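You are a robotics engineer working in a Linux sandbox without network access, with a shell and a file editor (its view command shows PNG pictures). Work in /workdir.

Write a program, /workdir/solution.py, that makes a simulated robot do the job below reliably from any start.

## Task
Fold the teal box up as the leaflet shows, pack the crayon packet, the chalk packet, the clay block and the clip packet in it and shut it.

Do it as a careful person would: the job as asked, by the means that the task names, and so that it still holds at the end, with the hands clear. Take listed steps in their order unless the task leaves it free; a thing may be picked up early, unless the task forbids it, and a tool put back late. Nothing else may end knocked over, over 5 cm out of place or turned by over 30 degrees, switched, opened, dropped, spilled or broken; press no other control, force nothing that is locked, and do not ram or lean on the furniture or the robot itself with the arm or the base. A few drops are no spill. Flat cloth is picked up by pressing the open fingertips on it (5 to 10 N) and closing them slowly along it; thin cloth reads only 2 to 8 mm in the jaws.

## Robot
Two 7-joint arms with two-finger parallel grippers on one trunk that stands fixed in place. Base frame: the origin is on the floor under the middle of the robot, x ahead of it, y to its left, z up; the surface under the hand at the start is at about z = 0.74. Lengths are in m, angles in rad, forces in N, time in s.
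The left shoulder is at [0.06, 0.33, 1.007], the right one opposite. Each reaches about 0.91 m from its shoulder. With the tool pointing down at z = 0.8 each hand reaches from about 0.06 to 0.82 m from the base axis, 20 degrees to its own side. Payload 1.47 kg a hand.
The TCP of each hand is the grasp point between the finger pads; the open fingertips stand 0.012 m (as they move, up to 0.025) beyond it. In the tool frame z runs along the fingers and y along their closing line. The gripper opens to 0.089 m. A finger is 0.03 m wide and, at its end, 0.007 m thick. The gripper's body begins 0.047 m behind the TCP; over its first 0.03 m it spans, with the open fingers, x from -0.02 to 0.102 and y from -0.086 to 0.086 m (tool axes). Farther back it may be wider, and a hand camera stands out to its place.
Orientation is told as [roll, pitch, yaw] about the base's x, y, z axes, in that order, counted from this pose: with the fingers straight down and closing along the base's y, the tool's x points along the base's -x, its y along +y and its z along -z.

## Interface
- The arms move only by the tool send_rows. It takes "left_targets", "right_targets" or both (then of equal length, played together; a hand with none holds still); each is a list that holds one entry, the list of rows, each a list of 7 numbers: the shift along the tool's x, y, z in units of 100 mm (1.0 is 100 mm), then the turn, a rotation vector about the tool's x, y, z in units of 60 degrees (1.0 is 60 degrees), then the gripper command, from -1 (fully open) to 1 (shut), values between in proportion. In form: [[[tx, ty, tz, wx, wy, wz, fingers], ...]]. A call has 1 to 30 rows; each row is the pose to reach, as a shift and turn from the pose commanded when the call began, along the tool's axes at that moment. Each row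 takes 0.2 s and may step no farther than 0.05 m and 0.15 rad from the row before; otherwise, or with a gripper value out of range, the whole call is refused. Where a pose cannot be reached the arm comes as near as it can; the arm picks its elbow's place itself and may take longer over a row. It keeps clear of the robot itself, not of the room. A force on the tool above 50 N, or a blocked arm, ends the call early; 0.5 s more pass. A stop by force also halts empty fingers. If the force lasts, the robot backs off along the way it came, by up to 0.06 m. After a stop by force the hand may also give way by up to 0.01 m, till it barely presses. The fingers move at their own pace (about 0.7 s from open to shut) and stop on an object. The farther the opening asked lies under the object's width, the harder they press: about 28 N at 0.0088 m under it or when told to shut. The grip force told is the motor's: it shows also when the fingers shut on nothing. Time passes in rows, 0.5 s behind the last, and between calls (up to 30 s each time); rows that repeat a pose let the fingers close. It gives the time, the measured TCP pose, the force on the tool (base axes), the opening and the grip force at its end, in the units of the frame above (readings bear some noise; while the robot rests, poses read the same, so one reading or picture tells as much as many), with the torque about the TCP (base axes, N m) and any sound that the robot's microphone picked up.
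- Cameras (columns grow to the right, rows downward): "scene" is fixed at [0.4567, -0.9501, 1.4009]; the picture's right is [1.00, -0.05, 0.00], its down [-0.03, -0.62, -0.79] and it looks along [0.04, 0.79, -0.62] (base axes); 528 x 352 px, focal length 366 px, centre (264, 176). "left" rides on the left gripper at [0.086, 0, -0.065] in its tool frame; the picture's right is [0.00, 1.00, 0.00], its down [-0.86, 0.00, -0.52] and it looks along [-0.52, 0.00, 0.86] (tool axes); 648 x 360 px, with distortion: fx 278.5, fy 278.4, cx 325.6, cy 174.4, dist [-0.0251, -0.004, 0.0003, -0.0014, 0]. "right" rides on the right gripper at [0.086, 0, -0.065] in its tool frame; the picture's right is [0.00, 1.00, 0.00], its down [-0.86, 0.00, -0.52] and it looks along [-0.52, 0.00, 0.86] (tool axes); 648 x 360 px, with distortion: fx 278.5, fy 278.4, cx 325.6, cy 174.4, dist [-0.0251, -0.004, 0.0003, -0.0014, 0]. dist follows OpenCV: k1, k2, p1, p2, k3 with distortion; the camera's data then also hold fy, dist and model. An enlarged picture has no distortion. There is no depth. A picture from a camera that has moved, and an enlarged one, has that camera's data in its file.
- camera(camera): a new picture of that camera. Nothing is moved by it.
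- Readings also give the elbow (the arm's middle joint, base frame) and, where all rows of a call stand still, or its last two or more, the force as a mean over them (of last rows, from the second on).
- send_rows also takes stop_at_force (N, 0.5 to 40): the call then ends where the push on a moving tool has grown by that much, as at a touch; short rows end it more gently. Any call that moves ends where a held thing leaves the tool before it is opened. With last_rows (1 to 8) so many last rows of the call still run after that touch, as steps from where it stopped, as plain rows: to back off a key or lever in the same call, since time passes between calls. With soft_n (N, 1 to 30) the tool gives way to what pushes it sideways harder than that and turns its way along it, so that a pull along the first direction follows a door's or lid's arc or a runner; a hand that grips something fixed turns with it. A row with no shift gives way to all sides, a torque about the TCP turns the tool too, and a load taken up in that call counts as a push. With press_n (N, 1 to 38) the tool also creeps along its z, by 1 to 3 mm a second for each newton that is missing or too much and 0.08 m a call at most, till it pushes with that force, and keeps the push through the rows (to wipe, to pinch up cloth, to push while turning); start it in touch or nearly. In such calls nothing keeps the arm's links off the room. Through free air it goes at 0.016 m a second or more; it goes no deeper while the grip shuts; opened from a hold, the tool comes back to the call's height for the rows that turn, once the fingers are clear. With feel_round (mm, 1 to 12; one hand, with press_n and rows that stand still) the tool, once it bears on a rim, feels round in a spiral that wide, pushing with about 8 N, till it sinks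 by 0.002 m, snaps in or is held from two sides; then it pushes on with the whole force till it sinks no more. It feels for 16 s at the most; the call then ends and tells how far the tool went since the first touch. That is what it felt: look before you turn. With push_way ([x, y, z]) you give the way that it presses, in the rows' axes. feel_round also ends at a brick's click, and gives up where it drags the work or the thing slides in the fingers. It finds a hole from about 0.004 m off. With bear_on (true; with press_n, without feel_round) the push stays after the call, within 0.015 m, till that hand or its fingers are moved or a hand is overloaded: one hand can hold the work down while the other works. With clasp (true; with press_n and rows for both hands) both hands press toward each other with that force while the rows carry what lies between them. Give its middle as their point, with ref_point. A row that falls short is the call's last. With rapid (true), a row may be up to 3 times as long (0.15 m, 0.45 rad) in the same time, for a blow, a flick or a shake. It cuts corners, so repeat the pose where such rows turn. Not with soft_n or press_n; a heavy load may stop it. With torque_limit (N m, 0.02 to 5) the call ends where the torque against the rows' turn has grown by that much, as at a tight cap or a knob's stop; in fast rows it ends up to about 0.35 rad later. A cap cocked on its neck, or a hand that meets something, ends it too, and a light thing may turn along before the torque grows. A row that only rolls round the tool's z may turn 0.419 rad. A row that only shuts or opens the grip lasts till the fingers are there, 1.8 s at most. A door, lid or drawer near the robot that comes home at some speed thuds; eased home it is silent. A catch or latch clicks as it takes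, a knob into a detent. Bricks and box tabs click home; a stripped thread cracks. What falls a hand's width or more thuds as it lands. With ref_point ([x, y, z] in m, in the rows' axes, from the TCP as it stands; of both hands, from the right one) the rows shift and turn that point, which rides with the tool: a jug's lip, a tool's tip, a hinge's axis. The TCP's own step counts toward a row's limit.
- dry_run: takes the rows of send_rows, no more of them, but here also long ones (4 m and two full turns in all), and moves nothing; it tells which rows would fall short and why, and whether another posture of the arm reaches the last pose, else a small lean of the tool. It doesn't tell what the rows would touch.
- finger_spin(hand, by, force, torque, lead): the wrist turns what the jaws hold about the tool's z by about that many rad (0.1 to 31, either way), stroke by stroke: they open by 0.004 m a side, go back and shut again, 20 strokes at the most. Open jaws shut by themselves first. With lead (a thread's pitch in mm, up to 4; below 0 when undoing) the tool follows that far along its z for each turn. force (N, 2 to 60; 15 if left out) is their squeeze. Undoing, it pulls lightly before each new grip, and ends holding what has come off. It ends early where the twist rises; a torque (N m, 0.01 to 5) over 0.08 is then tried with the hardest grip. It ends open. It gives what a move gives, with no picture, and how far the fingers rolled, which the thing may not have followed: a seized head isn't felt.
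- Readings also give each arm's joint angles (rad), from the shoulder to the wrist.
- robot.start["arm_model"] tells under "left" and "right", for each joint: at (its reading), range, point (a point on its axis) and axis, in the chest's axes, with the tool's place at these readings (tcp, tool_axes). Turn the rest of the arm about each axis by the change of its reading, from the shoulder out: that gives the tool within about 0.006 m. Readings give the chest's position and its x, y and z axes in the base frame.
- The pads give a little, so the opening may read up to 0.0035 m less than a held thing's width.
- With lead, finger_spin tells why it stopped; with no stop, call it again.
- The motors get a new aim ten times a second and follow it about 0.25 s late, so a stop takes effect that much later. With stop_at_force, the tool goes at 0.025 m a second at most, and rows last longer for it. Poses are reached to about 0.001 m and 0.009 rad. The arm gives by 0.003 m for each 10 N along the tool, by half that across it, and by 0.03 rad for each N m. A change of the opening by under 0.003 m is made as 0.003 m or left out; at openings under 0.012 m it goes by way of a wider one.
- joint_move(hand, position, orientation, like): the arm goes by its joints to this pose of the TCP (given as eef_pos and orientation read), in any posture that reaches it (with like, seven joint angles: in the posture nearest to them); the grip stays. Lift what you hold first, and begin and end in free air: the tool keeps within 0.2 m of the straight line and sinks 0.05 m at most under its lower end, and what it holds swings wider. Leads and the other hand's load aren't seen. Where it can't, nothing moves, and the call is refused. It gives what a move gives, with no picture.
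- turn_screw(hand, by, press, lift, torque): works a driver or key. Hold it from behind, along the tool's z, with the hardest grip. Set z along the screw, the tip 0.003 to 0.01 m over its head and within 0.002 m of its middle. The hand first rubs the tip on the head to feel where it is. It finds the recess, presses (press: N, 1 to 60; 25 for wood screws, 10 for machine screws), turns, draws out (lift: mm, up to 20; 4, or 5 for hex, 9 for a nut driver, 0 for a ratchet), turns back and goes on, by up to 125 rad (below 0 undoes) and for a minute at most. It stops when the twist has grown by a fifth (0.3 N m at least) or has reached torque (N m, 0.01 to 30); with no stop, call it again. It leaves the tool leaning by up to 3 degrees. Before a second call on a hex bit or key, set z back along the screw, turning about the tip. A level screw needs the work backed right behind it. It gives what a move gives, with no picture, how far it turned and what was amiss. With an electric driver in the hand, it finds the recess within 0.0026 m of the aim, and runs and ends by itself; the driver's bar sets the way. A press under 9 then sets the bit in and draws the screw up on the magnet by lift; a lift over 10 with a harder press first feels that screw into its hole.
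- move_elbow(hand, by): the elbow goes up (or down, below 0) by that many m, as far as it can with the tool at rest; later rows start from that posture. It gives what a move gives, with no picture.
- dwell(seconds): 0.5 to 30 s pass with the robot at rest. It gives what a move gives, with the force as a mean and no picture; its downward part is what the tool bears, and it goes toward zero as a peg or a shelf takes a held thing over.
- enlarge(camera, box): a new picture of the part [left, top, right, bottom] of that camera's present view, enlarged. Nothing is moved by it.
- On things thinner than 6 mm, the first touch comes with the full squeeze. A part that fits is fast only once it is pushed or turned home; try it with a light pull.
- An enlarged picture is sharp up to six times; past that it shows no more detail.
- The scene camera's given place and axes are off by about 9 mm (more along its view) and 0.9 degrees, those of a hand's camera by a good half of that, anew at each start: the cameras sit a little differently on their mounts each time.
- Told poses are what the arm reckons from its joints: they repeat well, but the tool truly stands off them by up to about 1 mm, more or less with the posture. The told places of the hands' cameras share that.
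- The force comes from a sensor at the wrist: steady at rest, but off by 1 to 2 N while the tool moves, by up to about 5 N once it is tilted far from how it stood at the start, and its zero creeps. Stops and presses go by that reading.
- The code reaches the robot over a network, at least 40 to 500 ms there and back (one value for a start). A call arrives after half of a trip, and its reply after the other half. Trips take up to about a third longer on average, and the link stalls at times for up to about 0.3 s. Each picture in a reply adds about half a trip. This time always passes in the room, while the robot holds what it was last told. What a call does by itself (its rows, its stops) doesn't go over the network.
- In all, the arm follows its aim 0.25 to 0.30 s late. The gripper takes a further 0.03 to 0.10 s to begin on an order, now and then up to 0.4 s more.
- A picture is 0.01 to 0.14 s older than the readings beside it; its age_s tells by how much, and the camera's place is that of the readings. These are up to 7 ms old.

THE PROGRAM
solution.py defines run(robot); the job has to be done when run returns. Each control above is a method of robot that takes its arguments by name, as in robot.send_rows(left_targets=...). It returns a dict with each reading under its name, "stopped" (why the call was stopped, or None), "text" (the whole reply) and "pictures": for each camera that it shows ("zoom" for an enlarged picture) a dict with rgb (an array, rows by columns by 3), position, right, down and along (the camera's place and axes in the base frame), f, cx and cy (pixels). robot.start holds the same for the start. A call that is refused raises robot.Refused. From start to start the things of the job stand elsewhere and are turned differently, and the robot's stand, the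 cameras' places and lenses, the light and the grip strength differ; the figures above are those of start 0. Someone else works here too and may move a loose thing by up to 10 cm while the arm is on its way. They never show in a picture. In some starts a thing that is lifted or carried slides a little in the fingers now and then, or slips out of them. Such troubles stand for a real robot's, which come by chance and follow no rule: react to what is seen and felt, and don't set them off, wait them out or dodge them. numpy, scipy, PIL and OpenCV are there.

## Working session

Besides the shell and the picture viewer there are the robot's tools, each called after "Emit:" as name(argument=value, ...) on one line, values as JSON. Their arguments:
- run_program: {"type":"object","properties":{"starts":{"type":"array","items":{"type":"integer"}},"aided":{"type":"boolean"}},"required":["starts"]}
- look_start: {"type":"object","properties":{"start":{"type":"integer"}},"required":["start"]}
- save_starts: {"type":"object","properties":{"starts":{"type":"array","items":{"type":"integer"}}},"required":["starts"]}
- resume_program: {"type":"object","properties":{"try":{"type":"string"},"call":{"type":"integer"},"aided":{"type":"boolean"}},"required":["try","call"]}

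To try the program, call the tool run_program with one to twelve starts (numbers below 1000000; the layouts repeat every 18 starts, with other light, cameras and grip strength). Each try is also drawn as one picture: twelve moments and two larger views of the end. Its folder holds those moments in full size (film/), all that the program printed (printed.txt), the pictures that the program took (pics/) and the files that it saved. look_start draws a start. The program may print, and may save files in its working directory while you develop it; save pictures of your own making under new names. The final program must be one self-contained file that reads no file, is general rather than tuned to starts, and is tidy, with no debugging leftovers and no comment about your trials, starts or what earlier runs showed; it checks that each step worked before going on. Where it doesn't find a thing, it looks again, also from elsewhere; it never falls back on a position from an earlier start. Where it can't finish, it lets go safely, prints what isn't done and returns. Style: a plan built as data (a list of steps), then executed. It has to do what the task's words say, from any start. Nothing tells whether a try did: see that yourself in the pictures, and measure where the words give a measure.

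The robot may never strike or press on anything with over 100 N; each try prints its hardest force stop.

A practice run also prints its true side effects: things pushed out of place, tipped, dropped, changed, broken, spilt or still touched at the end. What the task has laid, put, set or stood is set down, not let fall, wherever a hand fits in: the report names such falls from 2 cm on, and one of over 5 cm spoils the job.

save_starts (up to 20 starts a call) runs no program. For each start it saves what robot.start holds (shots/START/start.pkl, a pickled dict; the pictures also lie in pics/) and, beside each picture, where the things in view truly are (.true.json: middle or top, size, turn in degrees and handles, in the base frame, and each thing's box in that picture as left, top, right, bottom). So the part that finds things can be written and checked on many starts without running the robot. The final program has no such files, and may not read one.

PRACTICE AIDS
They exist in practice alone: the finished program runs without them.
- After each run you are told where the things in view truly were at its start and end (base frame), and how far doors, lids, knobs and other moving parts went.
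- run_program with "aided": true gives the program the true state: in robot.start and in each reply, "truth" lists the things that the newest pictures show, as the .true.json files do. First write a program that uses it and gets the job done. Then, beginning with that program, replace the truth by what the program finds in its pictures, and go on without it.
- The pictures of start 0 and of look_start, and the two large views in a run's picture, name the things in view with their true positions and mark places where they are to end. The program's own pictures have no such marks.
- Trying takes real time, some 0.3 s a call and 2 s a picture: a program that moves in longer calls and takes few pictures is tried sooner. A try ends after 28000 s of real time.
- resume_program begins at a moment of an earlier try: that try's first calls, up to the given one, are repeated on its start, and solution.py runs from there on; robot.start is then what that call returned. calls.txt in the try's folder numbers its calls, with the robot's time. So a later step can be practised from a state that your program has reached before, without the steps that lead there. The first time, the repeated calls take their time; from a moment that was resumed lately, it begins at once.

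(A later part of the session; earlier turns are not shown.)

```bash
cd /workdir; ls; ls src runs; cat src/a_base.py src/c_arms.py src/survey_main.py
```

```text
body.py
head.py
lib0.py
lib1.py
main.py
mock.py
mont.py
pics
rect.py
res.py
runs
sh.sh
shots
solution.py
src
start0
t2.py
tail.py
topv.py
v
runs:
002_start4
003_start1
004_start1
005_start1
006_start7
007_start7
008_start7
009_start7
010_start7
011_start7
012_start7
013_start7
014_start7
015_start7
016_start7
017_start7
018_start7
019_start7
020_start7
021_start9
022_start9
023_start9
024_start9
025_start9
026_start9
027_start9
028_start9
029_start9
030_start9
031_start9
032_start9
033_start9
034_start9
035_start9
036_start9
037_start9
038_start9
039_start9
040_start9

src:
a_base.py
c_arms.py
survey_main.py
"""Fold a roll-end mailer box, pack four packets in it and shut it.

Lengths are in mm and angles in degrees. The box frame has its origin on the table under the
middle of the box's base; U points to the box's left side, V to its front, Z up.
"""
import re
from collections import namedtuple

import cv2
import numpy as np
from scipy import ndimage
from scipy.spatial.transform import Rotation

U, V, Z = np.eye(3)
HANDS = ("left", "right")
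SHOULDER = {"left": np.array([60.0, 330.0, 1007.0]), "right": np.array([60.0, -330.0, 1007.0])}
TABLE = 740.0
OPEN = 89.0
FINGER_HALF_WIDTH = 14.5
FINGER_END = 4.3


class Failed(Exception):
    """A step did not work, and trying again did not help."""


# ---------------------------------------------------------------- geometry

def unit(vector):
    return np.asarray(vector, float) / np.linalg.norm(vector)


def turn(axis, angle):
    return Rotation.from_rotvec(unit(axis) * np.radians(angle)).as_matrix()


def frame(axes, origin):
    pose = np.eye(4)
    pose[:3, :3], pose[:3, 3] = axes, origin
    return pose


def table_frame(x, y, yaw):
    return frame(turn(Z, yaw), (x, y, TABLE))


def carry(pose, points):
    return np.asarray(points, float) @ pose[:3, :3].T + pose[:3, 3]


def shifted(pose, step):
    return frame(pose[:3, :3], pose[:3, 3] + step)


def bearing(vector):
    return np.degrees(np.arctan2(vector[1], vector[0]))


def heading(angle):
    return turn(Z, angle) @ U


def raised(outward, angle):
    """The direction that stands `angle` above `outward`."""
    return outward * np.cos(np.radians(angle)) + Z * np.sin(np.radians(angle))


def aim(camera, lean=(0, 0, 0)):
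    """Tool axes: fingers down, the camera toward `camera`, the wrist tilted by the vector `lean`."""
    upright = np.column_stack([unit(camera), np.cross(unit(camera), Z), -Z])
    return Rotation.from_rotvec(np.radians(np.cross(Z, lean))).as_matrix() @ upright


def unaim(axes):
    """The camera's bearing and the lean from which `aim` makes these axes."""
    up = -axes[:, 2]
    flat = np.hypot(up[0], up[1])
    lean = np.array([up[0], up[1], 0.0]) / max(flat, 1e-9) * np.degrees(np.arctan2(flat, up[2]))
    return bearing(Rotation.from_rotvec(-np.radians(np.cross(Z, lean))).apply(axes[:, 0])), lean


def tip(width):
    """The point midway between the fingertips, in the tool frame; they swing forward as they close."""
    return Z * (np.sqrt(55 ** 2 - (width / 2 - 9) ** 2) - 30)


def pad(axes, side, width, thickness=0.0):
    """The tip of the finger toward `side`: its pad's edge, or with `thickness` its back's."""
    return tip(width) + V * np.sign(axes[:, 1] @ side) * (width / 2 + thickness)


def flank(axes, side, width):
    """The point between the fingertips' narrow ends that face toward `side`."""
    return tip(width) + U * np.sign(axes[:, 0] @ side) * FINGER_HALF_WIDTH


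# ---------------------------------------------------------------- arms

class Arms:
    """Turns paths of (pose, opening) into rows, and keeps the poses that the robot counts from."""

    def __init__(self, robot):
        self.robot = robot
        self.reply = robot.start
        self.aimed = {hand: self.pose(hand) for hand in HANDS}
        self.opening = {hand: min(OPEN, self.width(hand)) for hand in HANDS}
        self.pressing = {}
        self.clicks = 0

    def pose(self, hand):
        axes = Rotation.from_euler("xyz", self.reply[hand + "_orientation"]).as_matrix()
        return frame(axes @ np.diag([-1.0, 1.0, -1.0]), 1000 * np.array(self.reply[hand + "_eef_pos"]))

    def width(self, hand):
        return 1000 * self.reply[hand + "_gripper_width"]

    def force(self, hand):
        return np.array(self.reply.get(hand + "_mean force", self.reply[hand + "_contact_force"]))

    def dwell(self, seconds):
        self.reply = self.robot.dwell(seconds=seconds)

    def move(self, hand, path, **options):
        return self.move_both({hand: path}, **options)

    def nudge(self, hand, step, **options):
        return self.move(hand, [(shifted(self.aimed[hand], step), self.opening[hand])], **options)

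    def grip(self, hand, opening):
        self.move(hand, [(self.aimed[hand], opening)], rest=3)
        return self.width(hand)

    def move_both(self, paths, speed=200, wait=0, rest=0, **options):
        """Follows the paths side by side. Tells whether they were followed to their ends."""
        last = {hand: (self.aimed[hand], self.opening[hand]) for hand in paths}
        rows = [last] * wait
        for waypoints in zip(*paths.values()):
            goal = dict(zip(paths, waypoints))
            count = max(self._row_count(last[hand][0], goal[hand][0], speed) for hand in paths)
            rows += [{hand: self._between(last[hand], goal[hand], (i + 1) / count) for hand in paths}
                     for i in range(count)]
            last = goal
        return self._play(rows + [last] * rest, options)

    @staticmethod
    def _row_count(start, end, speed):
        angle = Rotation.from_matrix(start[:3, :3].T @ end[:3, :3]).magnitude()
        distance = np.linalg.norm(end[:3, 3] - start[:3, 3])
        return max(1, int(np.ceil(max(distance / (0.2 * speed), angle / 0.145) - 1e-6)))

    @staticmethod
    def _between(start, end, part):
        (first, first_width), (second, second_width) = start, end
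        swing = Rotation.from_matrix(first[:3, :3].T @ second[:3, :3]).as_rotvec()
        axes = first[:3, :3] @ Rotation.from_rotvec(swing * part).as_matrix()
        return (frame(axes, first[:3, 3] + part * (second[:3, 3] - first[:3, 3])),
                first_width + part * (second_width - first_width))

    def _row(self, hand, pose, opening):
        step = np.linalg.inv(self.aimed[hand]) @ pose
        swing = Rotation.from_matrix(step[:3, :3]).as_rotvec(degrees=True)
        return [float(x) for x in (*step[:3, 3] / 100, *swing / 60, np.clip(1 - 2 * opening / OPEN, -1, 1))]

    def _play(self, rows, options):
        while rows:
            count = 0
            for row in rows[:30]:
                if count and max(np.linalg.norm(self._row(hand, *row[hand])[3:6]) for hand in row) > 2.8:
                    break
                count += 1
            targets = {hand + "_targets": [[self._row(hand, *row[hand]) for row in rows[:count]]]
                       for hand in rows[0]}
            self.reply = self.robot.send_rows(**targets, **options)
            self.clicks += sum(line.count("click") for line in self.reply["text"].splitlines() if "heard" in line)
            if self.reply["stopped"]:
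                return self._go_on(rows, count, options)
            for hand, (pose, opening) in rows[count - 1].items():
                self.aimed[hand] = self.pose(hand) if "press_n" in options else pose
                self.opening[hand] = opening
            rows = rows[count:]
        return True

    def _go_on(self, rows, count, options):
        """After a stop both hands count from where they stand, so a holding hand has to press again.

        Card that slips off the fingers also stops a call; the path then simply goes on.
        """
        found = re.search(r"row (\d+)", self.reply["text"])
        stop = min(int(found.group(1)), count) - 1 if found else 0
        harmless = "held thing" in self.reply["stopped"]
        reply = self.reply
        self.aimed = {hand: self.pose(hand) for hand in HANDS}
        for hand, (_, opening) in rows[stop].items():
            self.opening[hand] = opening
        for hand, (_, pressed) in self.pressing.items():
            if hand not in rows[0]:
                self.move(hand, [(pressed, self.opening[hand])], speed=40)
        if not harmless:
            self.reply = reply
            return False
        paths = {hand: [row[hand] for row in rows[stop:]] for hand in rows[0]}
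        return self.move_both(paths, speed=240, **options)

    def _swing(self, hand, goal):
        """The turn about the vertical to the goal's bearing that keeps the last joint in range."""
        start = self.aimed[hand]
        swing = unaim(goal[:3, :3])[0] - unaim(start[:3, :3])[0]
        arm_swing = bearing(goal[:3, 3] - SHOULDER[hand]) - bearing(start[:3, 3] - SHOULDER[hand])
        joint = np.degrees(self.reply[hand + "_joint angles"][6])
        sense = 1 if hand == "left" else -1
        return min(swing + 360 * np.arange(-2, 3), key=lambda s: abs(joint + sense * (s - arm_swing)))

    def travel(self, hand, goal, opening, height=120, speed=230):
        """Goes up to `height` above the table, across, and down to the goal."""
        start = self.aimed[hand]
        (first, first_lean), (_, lean) = unaim(start[:3, :3]), unaim(goal[:3, :3])
        swing = self._swing(hand, goal)
        here, there = (np.append(pose[:2, 3], max(pose[2, 3], TABLE + height)) for pose in (start, goal))
        angle = np.hypot(swing, np.linalg.norm(lean - first_lean))
        count = int(max(np.linalg.norm(there - here) / (0.19 * speed), angle / 7.8)) + 1
        path = [(frame(start[:3, :3], here), self.opening[hand])] if here[2] > start[2, 3] else []
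        for part in np.arange(1, count + 1) / count:
            axes = aim(heading(first + part * swing), first_lean + part * (lean - first_lean))
            path.append((frame(axes, here + part * (there - here)), opening))
        if not self.move(hand, path + [(goal, opening)], speed=speed):
            raise Failed(f"the {hand} hand met something on its way")
        if np.linalg.norm(self.pose(hand)[:3, 3] - goal[:3, 3]) > 5:
            self.aimed[hand] = self.pose(hand)
            self.move(hand, [(goal, opening)], speed=60)


def run(robot):
    arms=Arms(robot)
    def shot(h):
        r=robot.camera(camera=h); return {t['name']:t for t in r['truth']}
    over=aim(U,-31*U)
    arms.travel('left',frame(over,(480,230,1090)),OPEN,height=300); shot('left')
    arms.travel('right',frame(over,(460,-230,1090)),OPEN,height=300); b=shot('right')['teal box']
    B=table_frame(b['centre'][0]*1000,b['centre'][1]*1000,b['yaw']+180); print(b)
    for cam,v,z in((V,-150,170),(U,-20,150),(-V,-100,190)):
        arms.travel('right',B@frame(aim(cam),(0,v,z)),OPEN); shot('right')
    arms.travel('right',frame(aim(-V),(430,-480,950)),OPEN)
    for cam,v,z in((-V,120,190),(U,110,150),(V,150,170)):
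        arms.travel('left',B@frame(aim(cam),(-20,v,z)),OPEN); shot('left')
    robot.camera(camera='scene')
```

```bash
cd /workdir; cat lib1.py; echo ------; cat body.py
```

```text
import re
import numpy as np
from scipy.spatial.transform import Rotation as Rot
np.set_printoptions(precision=3,suppress=True,linewidth=200)
R0=np.diag([-1.,1,-1])
def ori2R(o): return Rot.from_euler('xyz',o).as_matrix()@R0
def rot(axis,deg):
    a=np.array(axis,float); return Rot.from_rotvec(a/np.linalg.norm(a)*np.radians(deg)).as_matrix()
def T(R,p):
    M=np.eye(4);M[:3,:3]=R;M[:3,3]=p;return M
TABLE=0.740
U,V,Z=np.eye(3)
def tipz(w): return 12+np.sqrt(55**2-(w/2-9)**2)-42.01
def aim(cam,lean=(0,0,0)):
    """fingers down, camera toward cam, body leaning toward lean (deg)"""
    l=np.array([lean[0],lean[1],0.]); cam=np.array(cam,float); cam=cam/np.linalg.norm(cam)
    return Rot.from_rotvec(np.radians(np.cross(Z,l))).as_matrix()@np.column_stack([cam,np.cross(-Z,cam),-Z])
def split(R):
    up=-R[:,2]; ax=np.cross(Z,up); n=np.linalg.norm(ax)
    lv=ax/n*np.arctan2(n,up[2]) if n>1e-9 else ax
    c=Rot.from_rotvec(-lv).as_matrix()@R[:,0]
    return lv,np.arctan2(c[1],c[0])
def join(lv,az): return Rot.from_rotvec(lv).as_matrix()@aim([np.cos(az),np.sin(az),0])
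SH={'left':np.array([0.06,0.33,1.007]),'right':np.array([0.06,-0.33,1.007])}
class Rig:
    def __init__(s,robot):
        s.robot=robot; s.r=robot.start; s.cmd={}; s.w={}; s.tr={}; s.push={}
        for h in('left','right'):
            s.cmd[h]=s.pose(h); w=s.r[h+'_gripper_width']*1000; s.w[h]=89 if w>88 else (0 if w<3 else w)
    def pose(s,h): return T(ori2R(s.r[h+'_orientation']),s.r[h+'_eef_pos'])
    def force(s,h): return np.array(s.r.get(h+'_mean force',s.r[h+'_contact_force']))
    def go(s,h,path,v=0.2,wv=0.7,hold=0,wait=0,**kw):
        rows=[(s.cmd[h],s.w[h])]*wait
        A,wa=s.cmd[h],s.w[h]
        for B,wb in path:
            B=A if B is None else B; wb=wa if wb is None else wb
            rv=Rot.from_matrix(A[:3,:3].T@B[:3,:3]).as_rotvec()
            k=max(1,int(np.ceil(np.linalg.norm(B[:3,3]-A[:3,3])/(v*0.2)-1e-6)),int(np.ceil(np.linalg.norm(rv)/(wv*0.2)-1e-6)))
            for j in range(1,k+1):
                f=j/k; rows.append((T(A[:3,:3]@Rot.from_rotvec(rv*f).as_matrix(),A[:3,3]*(1-f)+B[:3,3]*f),wa*(1-f)+wb*f))
            A,wa=B,wb
        rows+=[(A,wa)]*hold
        i=0
        while i<len(rows):
            m=min(30,len(rows)-i)
            while max(Rot.from_matrix(s.cmd[h][:3,:3].T@P[:3,:3]).magnitude() for P,_ in rows[i:i+m])>2.9: m-=1
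            L=[]
            for P,w in rows[i:i+m]:
                D=np.linalg.inv(s.cmd[h])@P
                L.append([float(x) for x in (*(D[:3,3]*10),*(Rot.from_matrix(D[:3,:3]).as_rotvec()/(np.pi/3)),np.clip(1-2*w/89,-1,1))])
            s.r=s.robot.send_rows(**{h+'_targets':[L]},**kw)
            s.cmd[h],s.w[h]=rows[i+m-1]
            extra=[l for l in s.r['text'].split('\n') if l and not l.startswith(('left_','right_','time_s','chest','left joints','right joints','truth','stops so far'))]
            if extra: print('   >>',' | '.join(extra)[:400])
            if 'press_n' in kw or 'soft_n' in kw: s.cmd[h]=s.pose(h)
            if s.r['stopped']:
                why,text=s.r['stopped'],s.r['text']; o='left' if h=='right' else 'right'; was=s.cmd[o]
                s.cmd={k:s.pose(k) for k in s.cmd}
                if 'held thing' not in why: return s.r
                if o in s.push: s.go(o,[(was,None)],v=0.03)
                k=int(re.search(r'row (\d+)',text).group(1)); rest=rows[i+k-1:]; s.w[h]=rest[0][1]
                return s.go(h,rest,v=0.24,wv=0.74,**kw)
            e=np.linalg.norm(s.pose(h)[:3,3]-s.cmd[h][:3,3])
            if e>0.025: print('OFF',h,e)
            i+=m
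        return s.r
    def truth(s,cam=None):
        r=s.robot.camera(camera=cam) if cam else s.r; s.tr.update({t['name']:t for t in r['truth']}); now={t['name']:t for t in r['truth']}
        b=s.tr.get('teal box')
        return 't=%.1f '%s.r['time_s']+str((b['centre'],b['yaw'],b['tilt']))+' '+', '.join('%s %.0f'%(''.join(x[0] for x in n[9:].split()),t['now']) for n,t in now.items() if 'now' in t and abs(t['now'])>0.5)
    def locate(s,cam=None):
        s.truth(cam); b=s.tr['teal box']; s.B=T(rot(Z,b['yaw']+180),[b['centre'][0],b['centre'][1],TABLE])
    def P(s,R,p,at):
        return s.B@T(R,(np.array(p,float)-R@np.array(at,float))/1000)
    def rep(s,tag,h,at=None):
        P=np.linalg.inv(s.B)@s.pose(h); w=s.r[h+'_gripper_width']*1000
        at=[0,0,tipz(w)] if at is None else at
        print(tag,h[0],(P[:3,3]*1000+P[:3,:3]@at).round(1),'w %.1f'%w,'F',(s.B[:3,:3].T@s.force(h)).round(1),s.truth())
    def turn_to(s,h,G):
        """camera azimuth change that keeps the last joint in range"""
        A=s.cmd[h]; az=lambda M:np.arctan2(*(M[:3,3]-SH[h])[1::-1])
        sg=1 if h=='left' else -1
        d=split(G[:3,:3])[1]-split(A[:3,:3])[1]
        j=s.r[h+'_joint angles'][6]
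        return min((d+2*np.pi*k for k in(-2,-1,0,1,2)),key=lambda d:abs(j+sg*(d-(az(G)-az(A)))))
    def travel(s,h,G,w,z=0.86,v=0.22):
        A=s.cmd[h]; (l0,a0),(l1,_)=split(A[:3,:3]),split(G[:3,:3]); d=s.turn_to(h,G)
        p0=A[:3,3].copy();p1=G[:3,3].copy(); p0[2]=max(p0[2],z); p1[2]=max(p1[2],z)
        n=int(max(np.linalg.norm(p1-p0)/(v*0.2),np.hypot(d,np.linalg.norm(l1-l0))/0.135))+1
        path=[(T(A[:3,:3],p0),None)]+[(T(join(l0+(l1-l0)*f,a0+d*f),p0+(p1-p0)*f),w) for f in np.arange(1,n+1)/n]+[(G,w)]
        s.go(h,path,v=v*1.05,wv=0.74)
        e=np.linalg.norm(s.pose(h)[:3,3]-G[:3,3])
        if e>0.003: print('travel off',e); s.cmd[h]=s.pose(h); s.go(h,[(G,w)],v=0.05)
    def way(s,h,d): return [float(x) for x in s.cmd[h][:3,:3].T@s.B[:3,:3]@np.array(d,float)]
    def hold(s,h,p,lean,w=30,N=30,k=0.4,cam=None,z=0.86):
        lean=np.array(lean,float); R=aim(-lean if cam is None else cam,lean); a=np.linalg.norm(lean)
        at=[14.5*np.sign(R[2,0]*-1) if abs(R[2,0])>0.05 else 0,0,tipz(w)]
        s.travel(h,s.P(R,[p[0],p[1],9],at),w,z=z); s.push[h]=s.cmd[h].copy()
        s.go(h,[(s.P(R,[p[0],p[1],3],at),w)],v=0.03)
        rad=s.pose(h)[:3,3]-SH[h]; rad[2]=0; d=-Z-k*rad/np.linalg.norm(rad)
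        s.shift(h,8*d,v=0.02,hold=2); s.rep('hold',h,at); f=s.force(h)[2]
        s.shift(h,np.clip((N-f)/max(f/7,1.1),0,19)*d,v=0.02,hold=2); s.rep('hold',h,at)
    def shift(s,h,d,w=None,sync=False,**kw):
        G=s.cmd[h].copy(); G[:3,3]+=np.array(d)/1000; s.go(h,[(G,w)],**kw)
        if sync: s.cmd[h]=s.pose(h)
    def unhold(s,h):
        s.rep('held',h); s.go(h,[(s.push.pop(h),None)],v=0.06); s.rep('unhold',h)
    def rise(s,h,dz=60,w=None):
        G=s.cmd[h].copy(); G[2,3]+=dz/1000; s.go(h,[(G,w)],v=0.15)
def padpt(R,side,w,back=0):
    """tip edge of the pad of the finger on that side"""
    return [0,np.sign(R[:,1]@side)*(w/2+back),tipz(w)]
def prise(g,h,H,o,L,cam,P=14,top=42,w=44,z=0.86):
    H=np.array(H,float); R=aim(cam,6*o); at=padpt(R,o,w)
    g.travel(h,g.P(R,H+o*(L+5)+Z*8,at),w,z=z)
    g.go(h,[(g.P(R,H+o*(L+5)-Z*0.3,at),w),(g.P(R,H+o*(L-2)-Z*0.3,at),w)],v=0.02); g.rep('at edge',h,at)
    C=g.cmd[h]
    path=[]
    for t in np.radians([1.5,3.5,6,9,13,17,22,27,32,37,top]):
        G=C.copy(); G[:3,3]+=g.B[:3,:3]@(o*L*(np.cos(t)-1)+Z*L*np.sin(t))/1000; path.append((G,w))
    g.go(h,path,wait=7,press_n=P,push_way=g.way(h,-o)); g.rep('prised',h,at)
    t=np.radians(top); g.shift(h,g.B[:3,:3]@(o*(L*(1-np.cos(t))+15)-Z*L*np.sin(t)*0.3),sync=True,v=0.08,hold=1); g.rep('let go',h,at)
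def overfold(g,h,H,o,L,cam,top=160,dwell=9,w=30,start=18,l=12,end=75):
    H=np.array(H,float); r=L-14; R=aim(cam,o*l); at=padpt(R,o,w)
    def pt(th,out=0,dz=0):
        t=np.radians(th)
        edge=o*(L*np.cos(t)+1.5*np.sin(t))+Z*(1.5+L*np.sin(t)-1.5*np.cos(t))
        face=o*(r*np.cos(t)+1.5*np.sin(t))+Z*(1.5+r*np.sin(t)-1.5*np.cos(t))
        p=edge+R[:,2]*min(L-r,edge[2]-4) if th<90-l else face
        return (g.P(R,H+p+o*out+Z*dz,at),w)
    arc=lambda a,b:[pt(t) for t in np.linspace(a,b,int(abs(b-a)/12)+2)]
    g.go(h,[pt(start,out=9)]+arc(start,top),v=0.08,hold=1); g.rep('over',h,at)
    if dwell: g.r=g.robot.dwell(seconds=dwell); g.rep('dwelt',h,at)
    g.go(h,arc(top,end)+[pt(end,dz=45)],v=0.1); g.rep('back',h,at)
def ear(g,h,o,e,z=0.86,top=155,dwell=5,lean=2,zt=29,y=52):
    H=o*101.5+e*83.2+Z*1.5; sg=np.cross(e,-o)[2]; R0=aim(-sg*V,o*lean); a=-R0[:,2]
    def pt(phi,w,zz=zt):
        Q=rot(a,sg*phi); return (g.P(Q@R0,H+a*zz+Q@e*y,[0,0,tipz(0)]),w)
    g.travel(h,pt(-10,56,62)[0],56,z=z)
    g.go(h,[pt(-10,56),pt(-10,0)],v=0.08,hold=3); g.rep('gripped',h)
    g.go(h,[pt(p,0) for p in np.linspace(0,top,21)],hold=1+5*dwell); g.rep('twisted',h)
    g.go(h,[pt(p,0) for p in np.linspace(top,90,10)[1:]]+[pt(90,24)],hold=1); g.rep('open',h)
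    g.go(h,[pt(90,24,72)],v=0.1); g.rep('ear done',h)
def front(g,h):
    H=np.array([0,86.5,0]); o=V; L=110; w=36
    R=aim(U,6*o); at=padpt(R,o,w)
    g.travel(h,g.P(R,H+o*(L+5)+Z*8,at),w)
    g.go(h,[(g.P(R,H+o*(L+5)-Z*0.6,at),w),(g.P(R,H+o*(L-2)-Z*0.6,at),w)],v=0.02); g.rep('at edge',h,at)
    C=g.cmd[h]; path=[]
    for z in (1.5,3,5,8,12,16,20,24,28,32,36,40,44,48,52):
        G=C.copy(); G[:3,3]+=g.B[:3,:3]@(-o*0.0085*z*z+Z*z)/1000; path.append((G,w))
    g.go(h,path,wait=7,press_n=15,push_way=g.way(h,-o)); g.rep('up',h,at)
    g.shift(h,g.B[:3,:3]@(o*42-Z*25),sync=True,v=0.08,hold=1); g.rep('let go',h,at)
    g.locate()
    R=aim(U,15*o); at=padpt(R,o,w)
    def pt(v,z): return (g.P(R,[0,v,z],at),w)
    g.go(h,[pt(203,3),pt(192,3),pt(187,7),pt(181,19),pt(171,30),pt(159,38),pt(149,41)],v=0.06,hold=1); g.rep('curled',h,at)
    def held(th,l,w=0,r=31):
        t=np.radians(th); R=aim(U,l*o); m=np.radians(90-l)
        p=H+Z*1.5+53.1*(o*np.cos(t)+Z*np.sin(t))+7*(o*np.cos(m)+Z*np.sin(m))-R[:,2]*(r-7-2.5*min(1,th/30))
        return (g.P(R,p,[0,0,tipz(0)]),w)
    g.go(h,[held(0,15,24,40),held(0,15,16),held(0,15)],hold=3); g.rep('gripped',h)
    for a in(0,30,60):
        g.go(h,[held(t,15-t/6) for t in np.linspace(a,a+30,5)],v=0.08,hold=1); g.rep('lifted',h)
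    g.go(h,[held(t,0) for t in (80,70,60,52)]+[held(52,0,30)],v=0.08,hold=1); g.rep('back',h)
    g.go(h,[held(52,0,30,75)],v=0.1); g.rep('off',h)
def roll(g,h):
    def pt(v,z,w,l):
        R=aim(U,l*V); return (g.P(R,[0,v,z],padpt(R,-V,w)),w)
    g.go(h,[pt(160,115,0,25),pt(150,62,0,25)],v=0.12)
    g.go(h,[pt(*a) for a in((125,62,0,25),(105,68,0,25),(85,70,0,28),(70,72,0,30),(68,72,45,30),(50,67,45,30),(47,57,45,22),(46,47,45,15),(48,36,42,10),(53,27,37,5),(58,20,31,0),(62,13,27,0))],v=0.04,hold=1); g.rep('ready',h)
    for a in((65,11,24,0),(70,11,19,0),(76,11,13,0),(82,11,0,0),(82,14,0,0),(82,17,0,0)):
        if g.r['left_gripper_width']<0.013: break
        g.go(h,[pt(*a)],v=0.05,hold=2); g.rep(('roll',a),h)
    g.go(h,[pt(68,19,30,0)],v=0.08,hold=1); g.rep('open',h); g.go(h,[pt(68,80,30,0)],v=0.08,hold=1); g.rep('rolled',h)
def back(g,h):
    H=np.array([0,-86.5,1.5])
    def held(th,l,w=0,r=18):
        t=np.radians(th); R=aim(U,l*V)
        return (g.P(R,H+215.5*(-V*np.cos(t)+Z*np.sin(t))-R[:,2]*r,[0,0,tipz(0)]),w)
    lean=lambda t:t-20
    g.travel(h,held(0,-20,36,56)[0],36)
    g.go(h,[held(0,-20,36),held(0,-20)],v=0.08,hold=3); g.rep('gripped',h)
    g.go(h,[held(t,lean(t)) for t in np.linspace(0,62,11)],v=0.12,hold=1); g.rep('lifted',h)
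    g.go(h,[held(t,lean(t)) for t in (50,40,30)]+[held(30,10,50)],v=0.1,hold=1); g.rep('back',h)
    g.go(h,[held(30,10,50,65)],v=0.1); g.rep('off',h)
def lidpt(g,th,w=50,out=0,d=28):
    l=np.interp(th,[0,120,180],[25,25,8]); R=aim(-V,-l*V)
    a=np.radians(min(th,90)); t=np.radians(th); e=lambda t:-V*np.cos(t)+Z*np.sin(t)
    edge=np.array([0,-86.5,1.5])+53.1*e(a)+162.5*e(t)+1.5*e(t-np.pi/2)
    p=edge+R[:,2]*d if th<90-l else edge-e(t)*d
    return (g.P(R,p+out*e(t-np.pi/2),[-14.5,0,tipz(w)]),w)
def swing(g,h):
    G=lidpt(g,17)[0]; G[:3,3]-=g.B[:3,1]*0.035
    g.travel(h,G,50,z=0.95); g.rep('behind',h)
    for a in(17,47,77):
        g.go(h,[lidpt(g,t) for t in np.linspace(a,min(a+30,105),5)],v=0.12,hold=1); g.rep(('swing',a+30),h)
    g.go(h,[lidpt(g,t) for t in np.linspace(105,40,10)],v=0.15,hold=1); g.rep('back',h)
SLOT={'crayon packet':(-37,31),'chalk packet':(-42,-38),'clay block':(43,-38),'clip packet':(48,31)}
def pack(g,h,name):
    g.truth('scene'); t=g.tr[name]; W,L,Hh=np.array(t['size'])*1000
    a=np.radians(t['yaw']); d=np.array([-np.sin(a),np.cos(a),0]); c=np.array(t['centre'])
    if d@[1,-0.3,0]<0: d=-d
    def at(z): return T(aim(d),[c[0],c[1],0.749+(z+tipz(W))/1000])
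    g.travel(h,at(50),W+22,z=0.88); g.go(h,[(at(4),None)],v=0.08); g.go(h,[(None,W-9)],hold=3); g.rep('gripped',h); print(g.r[h+'_grip_force'])
    g.go(h,[(at(40),None)],v=0.1,hold=2); g.rep('lifted',h)
    u,v=SLOT[name]; P=lambda z:g.P(aim(U),[u,v,3+z],[0,0,tipz(W)])
    g.travel(h,P(70),W-9,z=0.86); g.go(h,[(P(12),None)],v=0.08); g.go(h,[(P(4),None)],v=0.04,hold=1); g.rep('down',h)
    g.go(h,[(None,W+7)],hold=2); g.go(h,[(P(70),None)],v=0.1); g.rep('placed',h); print(g.tr[name])
def shut(g):
    h='left'; r='right'; R=aim(V); P=lambda z:g.P(R,[0,82,z],[0,0,tipz(60)])
    g.travel(h,P(62),60,z=0.8)
    for z in(54,50,46):
        g.go(h,[(P(z),60)],v=0.03,hold=2); g.rep(('press',z),h)
    g.go(h,[(P(80),60)],v=0.06); g.rep('pressed',h)
    R=aim(U,45*V); F=lambda v,z:(g.P(R,[0,v,z],padpt(R,-V,0,4.3)),0)
    g.travel(h,F(120,90)[0],0,z=0.8); g.locate()
    def lid(a,b,**k): g.go(r,[lidpt(g,t) for t in np.linspace(a,b,int(abs(b-a)/6)+2)[1:]],v=0.1,hold=2); g.rep(('shut',b),r)
    lid(40,130); lid(130,158)
    g.go(h,[F(90,90),F(68,82)],v=0.04,hold=1); g.rep('tuck',h)
    lid(158,163); g.go(h,[F(70,68)],v=0.04,hold=1); g.rep('tuck',h)
    lid(163,169)
    g.go(h,[F(110,68)],v=0.08); g.rep('untuck',h)
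    for a,b in((169,174),(174,178),(178,180),(180,181)): lid(a,b)
    for a,b in((181,178),(178,174),(174,160)): lid(a,b)
    print(g.truth('scene')); g.r=g.robot.dwell(seconds=20); print(g.truth('scene'))
------
def s1(g):
    g.locate('scene')
    g.hold('left',[55,50],25*V); g.locate()
    prise(g,'right',[-101.5,50,0],-U,53,-V)
    g.locate(); overfold(g,'right',[-101.5,-20,0],-U,53,-V)
    g.locate(); g.travel('right',g.P(aim(-V),[0,-150,110],[0,0,0]),44)
    g.unhold('left'); g.hold('left',[-45,50],25*V,z=0.76); g.locate()
    g.travel('right',g.P(aim(-V),[170,-120,110],[0,0,0]),44)
    prise(g,'right',[101.5,50,0],U,53,-V)
    g.locate(); overfold(g,'right',[101.5,-20,0],U,53,-V,top=163)
def s2(g):
    g.travel('right',g.P(aim(-V),[130,-120,110],[0,0,0]),56)
    g.unhold('left'); g.hold('left',[20,122],30*V,w=60,z=0.76)
    g.locate(); ear(g,'right',U,-V)
    g.locate(); ear(g,'right',-U,-V)
    g.travel('right',g.P(aim(-V),[0,-150,110],[0,0,0]),60)
    g.unhold('left'); g.travel('left',g.P(aim(V),[-110,150,110],[0,0,0]),56)
    g.locate(); g.hold('right',[0,-120],-18*V,w=60,cam=-V); g.locate()
    ear(g,'left',-U,V)
    g.locate(); ear(g,'left',U,V)
    g.travel('left',g.P(aim(U),[0,200,110],[0,0,0]),36)
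    g.unhold('right')
def s3(g):
    g.locate(); g.hold('right',[0,-55],-25*V,w=30,cam=-V,z=0.76)
    g.locate(); front(g,'left')
    g.locate(); roll(g,'left')
    g.unhold('right')
def s4(g):
    g.travel('right',g.P(aim(-V),[-140,-300,110],[0,0,0]),44)
    g.locate(); g.hold('left',[50,-195],25*V); g.locate()
    prise(g,'right',[-97,-215,0],-U,43,-V)
    g.locate(); overfold(g,'right',[-97,-262,0],-U,43,-V,top=166,dwell=5)
    g.locate(); g.travel('right',g.P(aim(-V),[0,-380,110],[0,0,0]),44)
    g.unhold('left'); g.hold('left',[-45,-195],25*V,z=0.76); g.locate()
    g.travel('right',g.P(aim(-V),[160,-350,110],[0,0,0]),44)
    prise(g,'right',[97,-215,0],U,43,-V)
    g.locate(); overfold(g,'right',[97,-262,0],U,43,-V,top=166,dwell=5)
    g.travel('right',g.P(aim(U),[60,-400,110],[0,0,0]),44)
    g.unhold('left'); g.hold('left',[0,-185],25*V,w=0,cam=U,z=0.8); g.locate()
    prise(g,'right',[0,-302,0],-V,44,U)
    g.locate(); overfold(g,'right',[0,-302,0],-V,44,U,top=120,dwell=3,w=30,l=20,end=55)
    g.unhold('left')
def s5(g):
    g.locate(); g.hold('left',[0,30],22*V,w=40); g.locate()
    back(g,'right'); g.locate(); swing(g,'right')
    g.unhold('left')
def s6(g):
    g.locate()
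    for n in SLOT: pack(g,'left',n)
def s7(g):
    g.locate(); shut(g)
```

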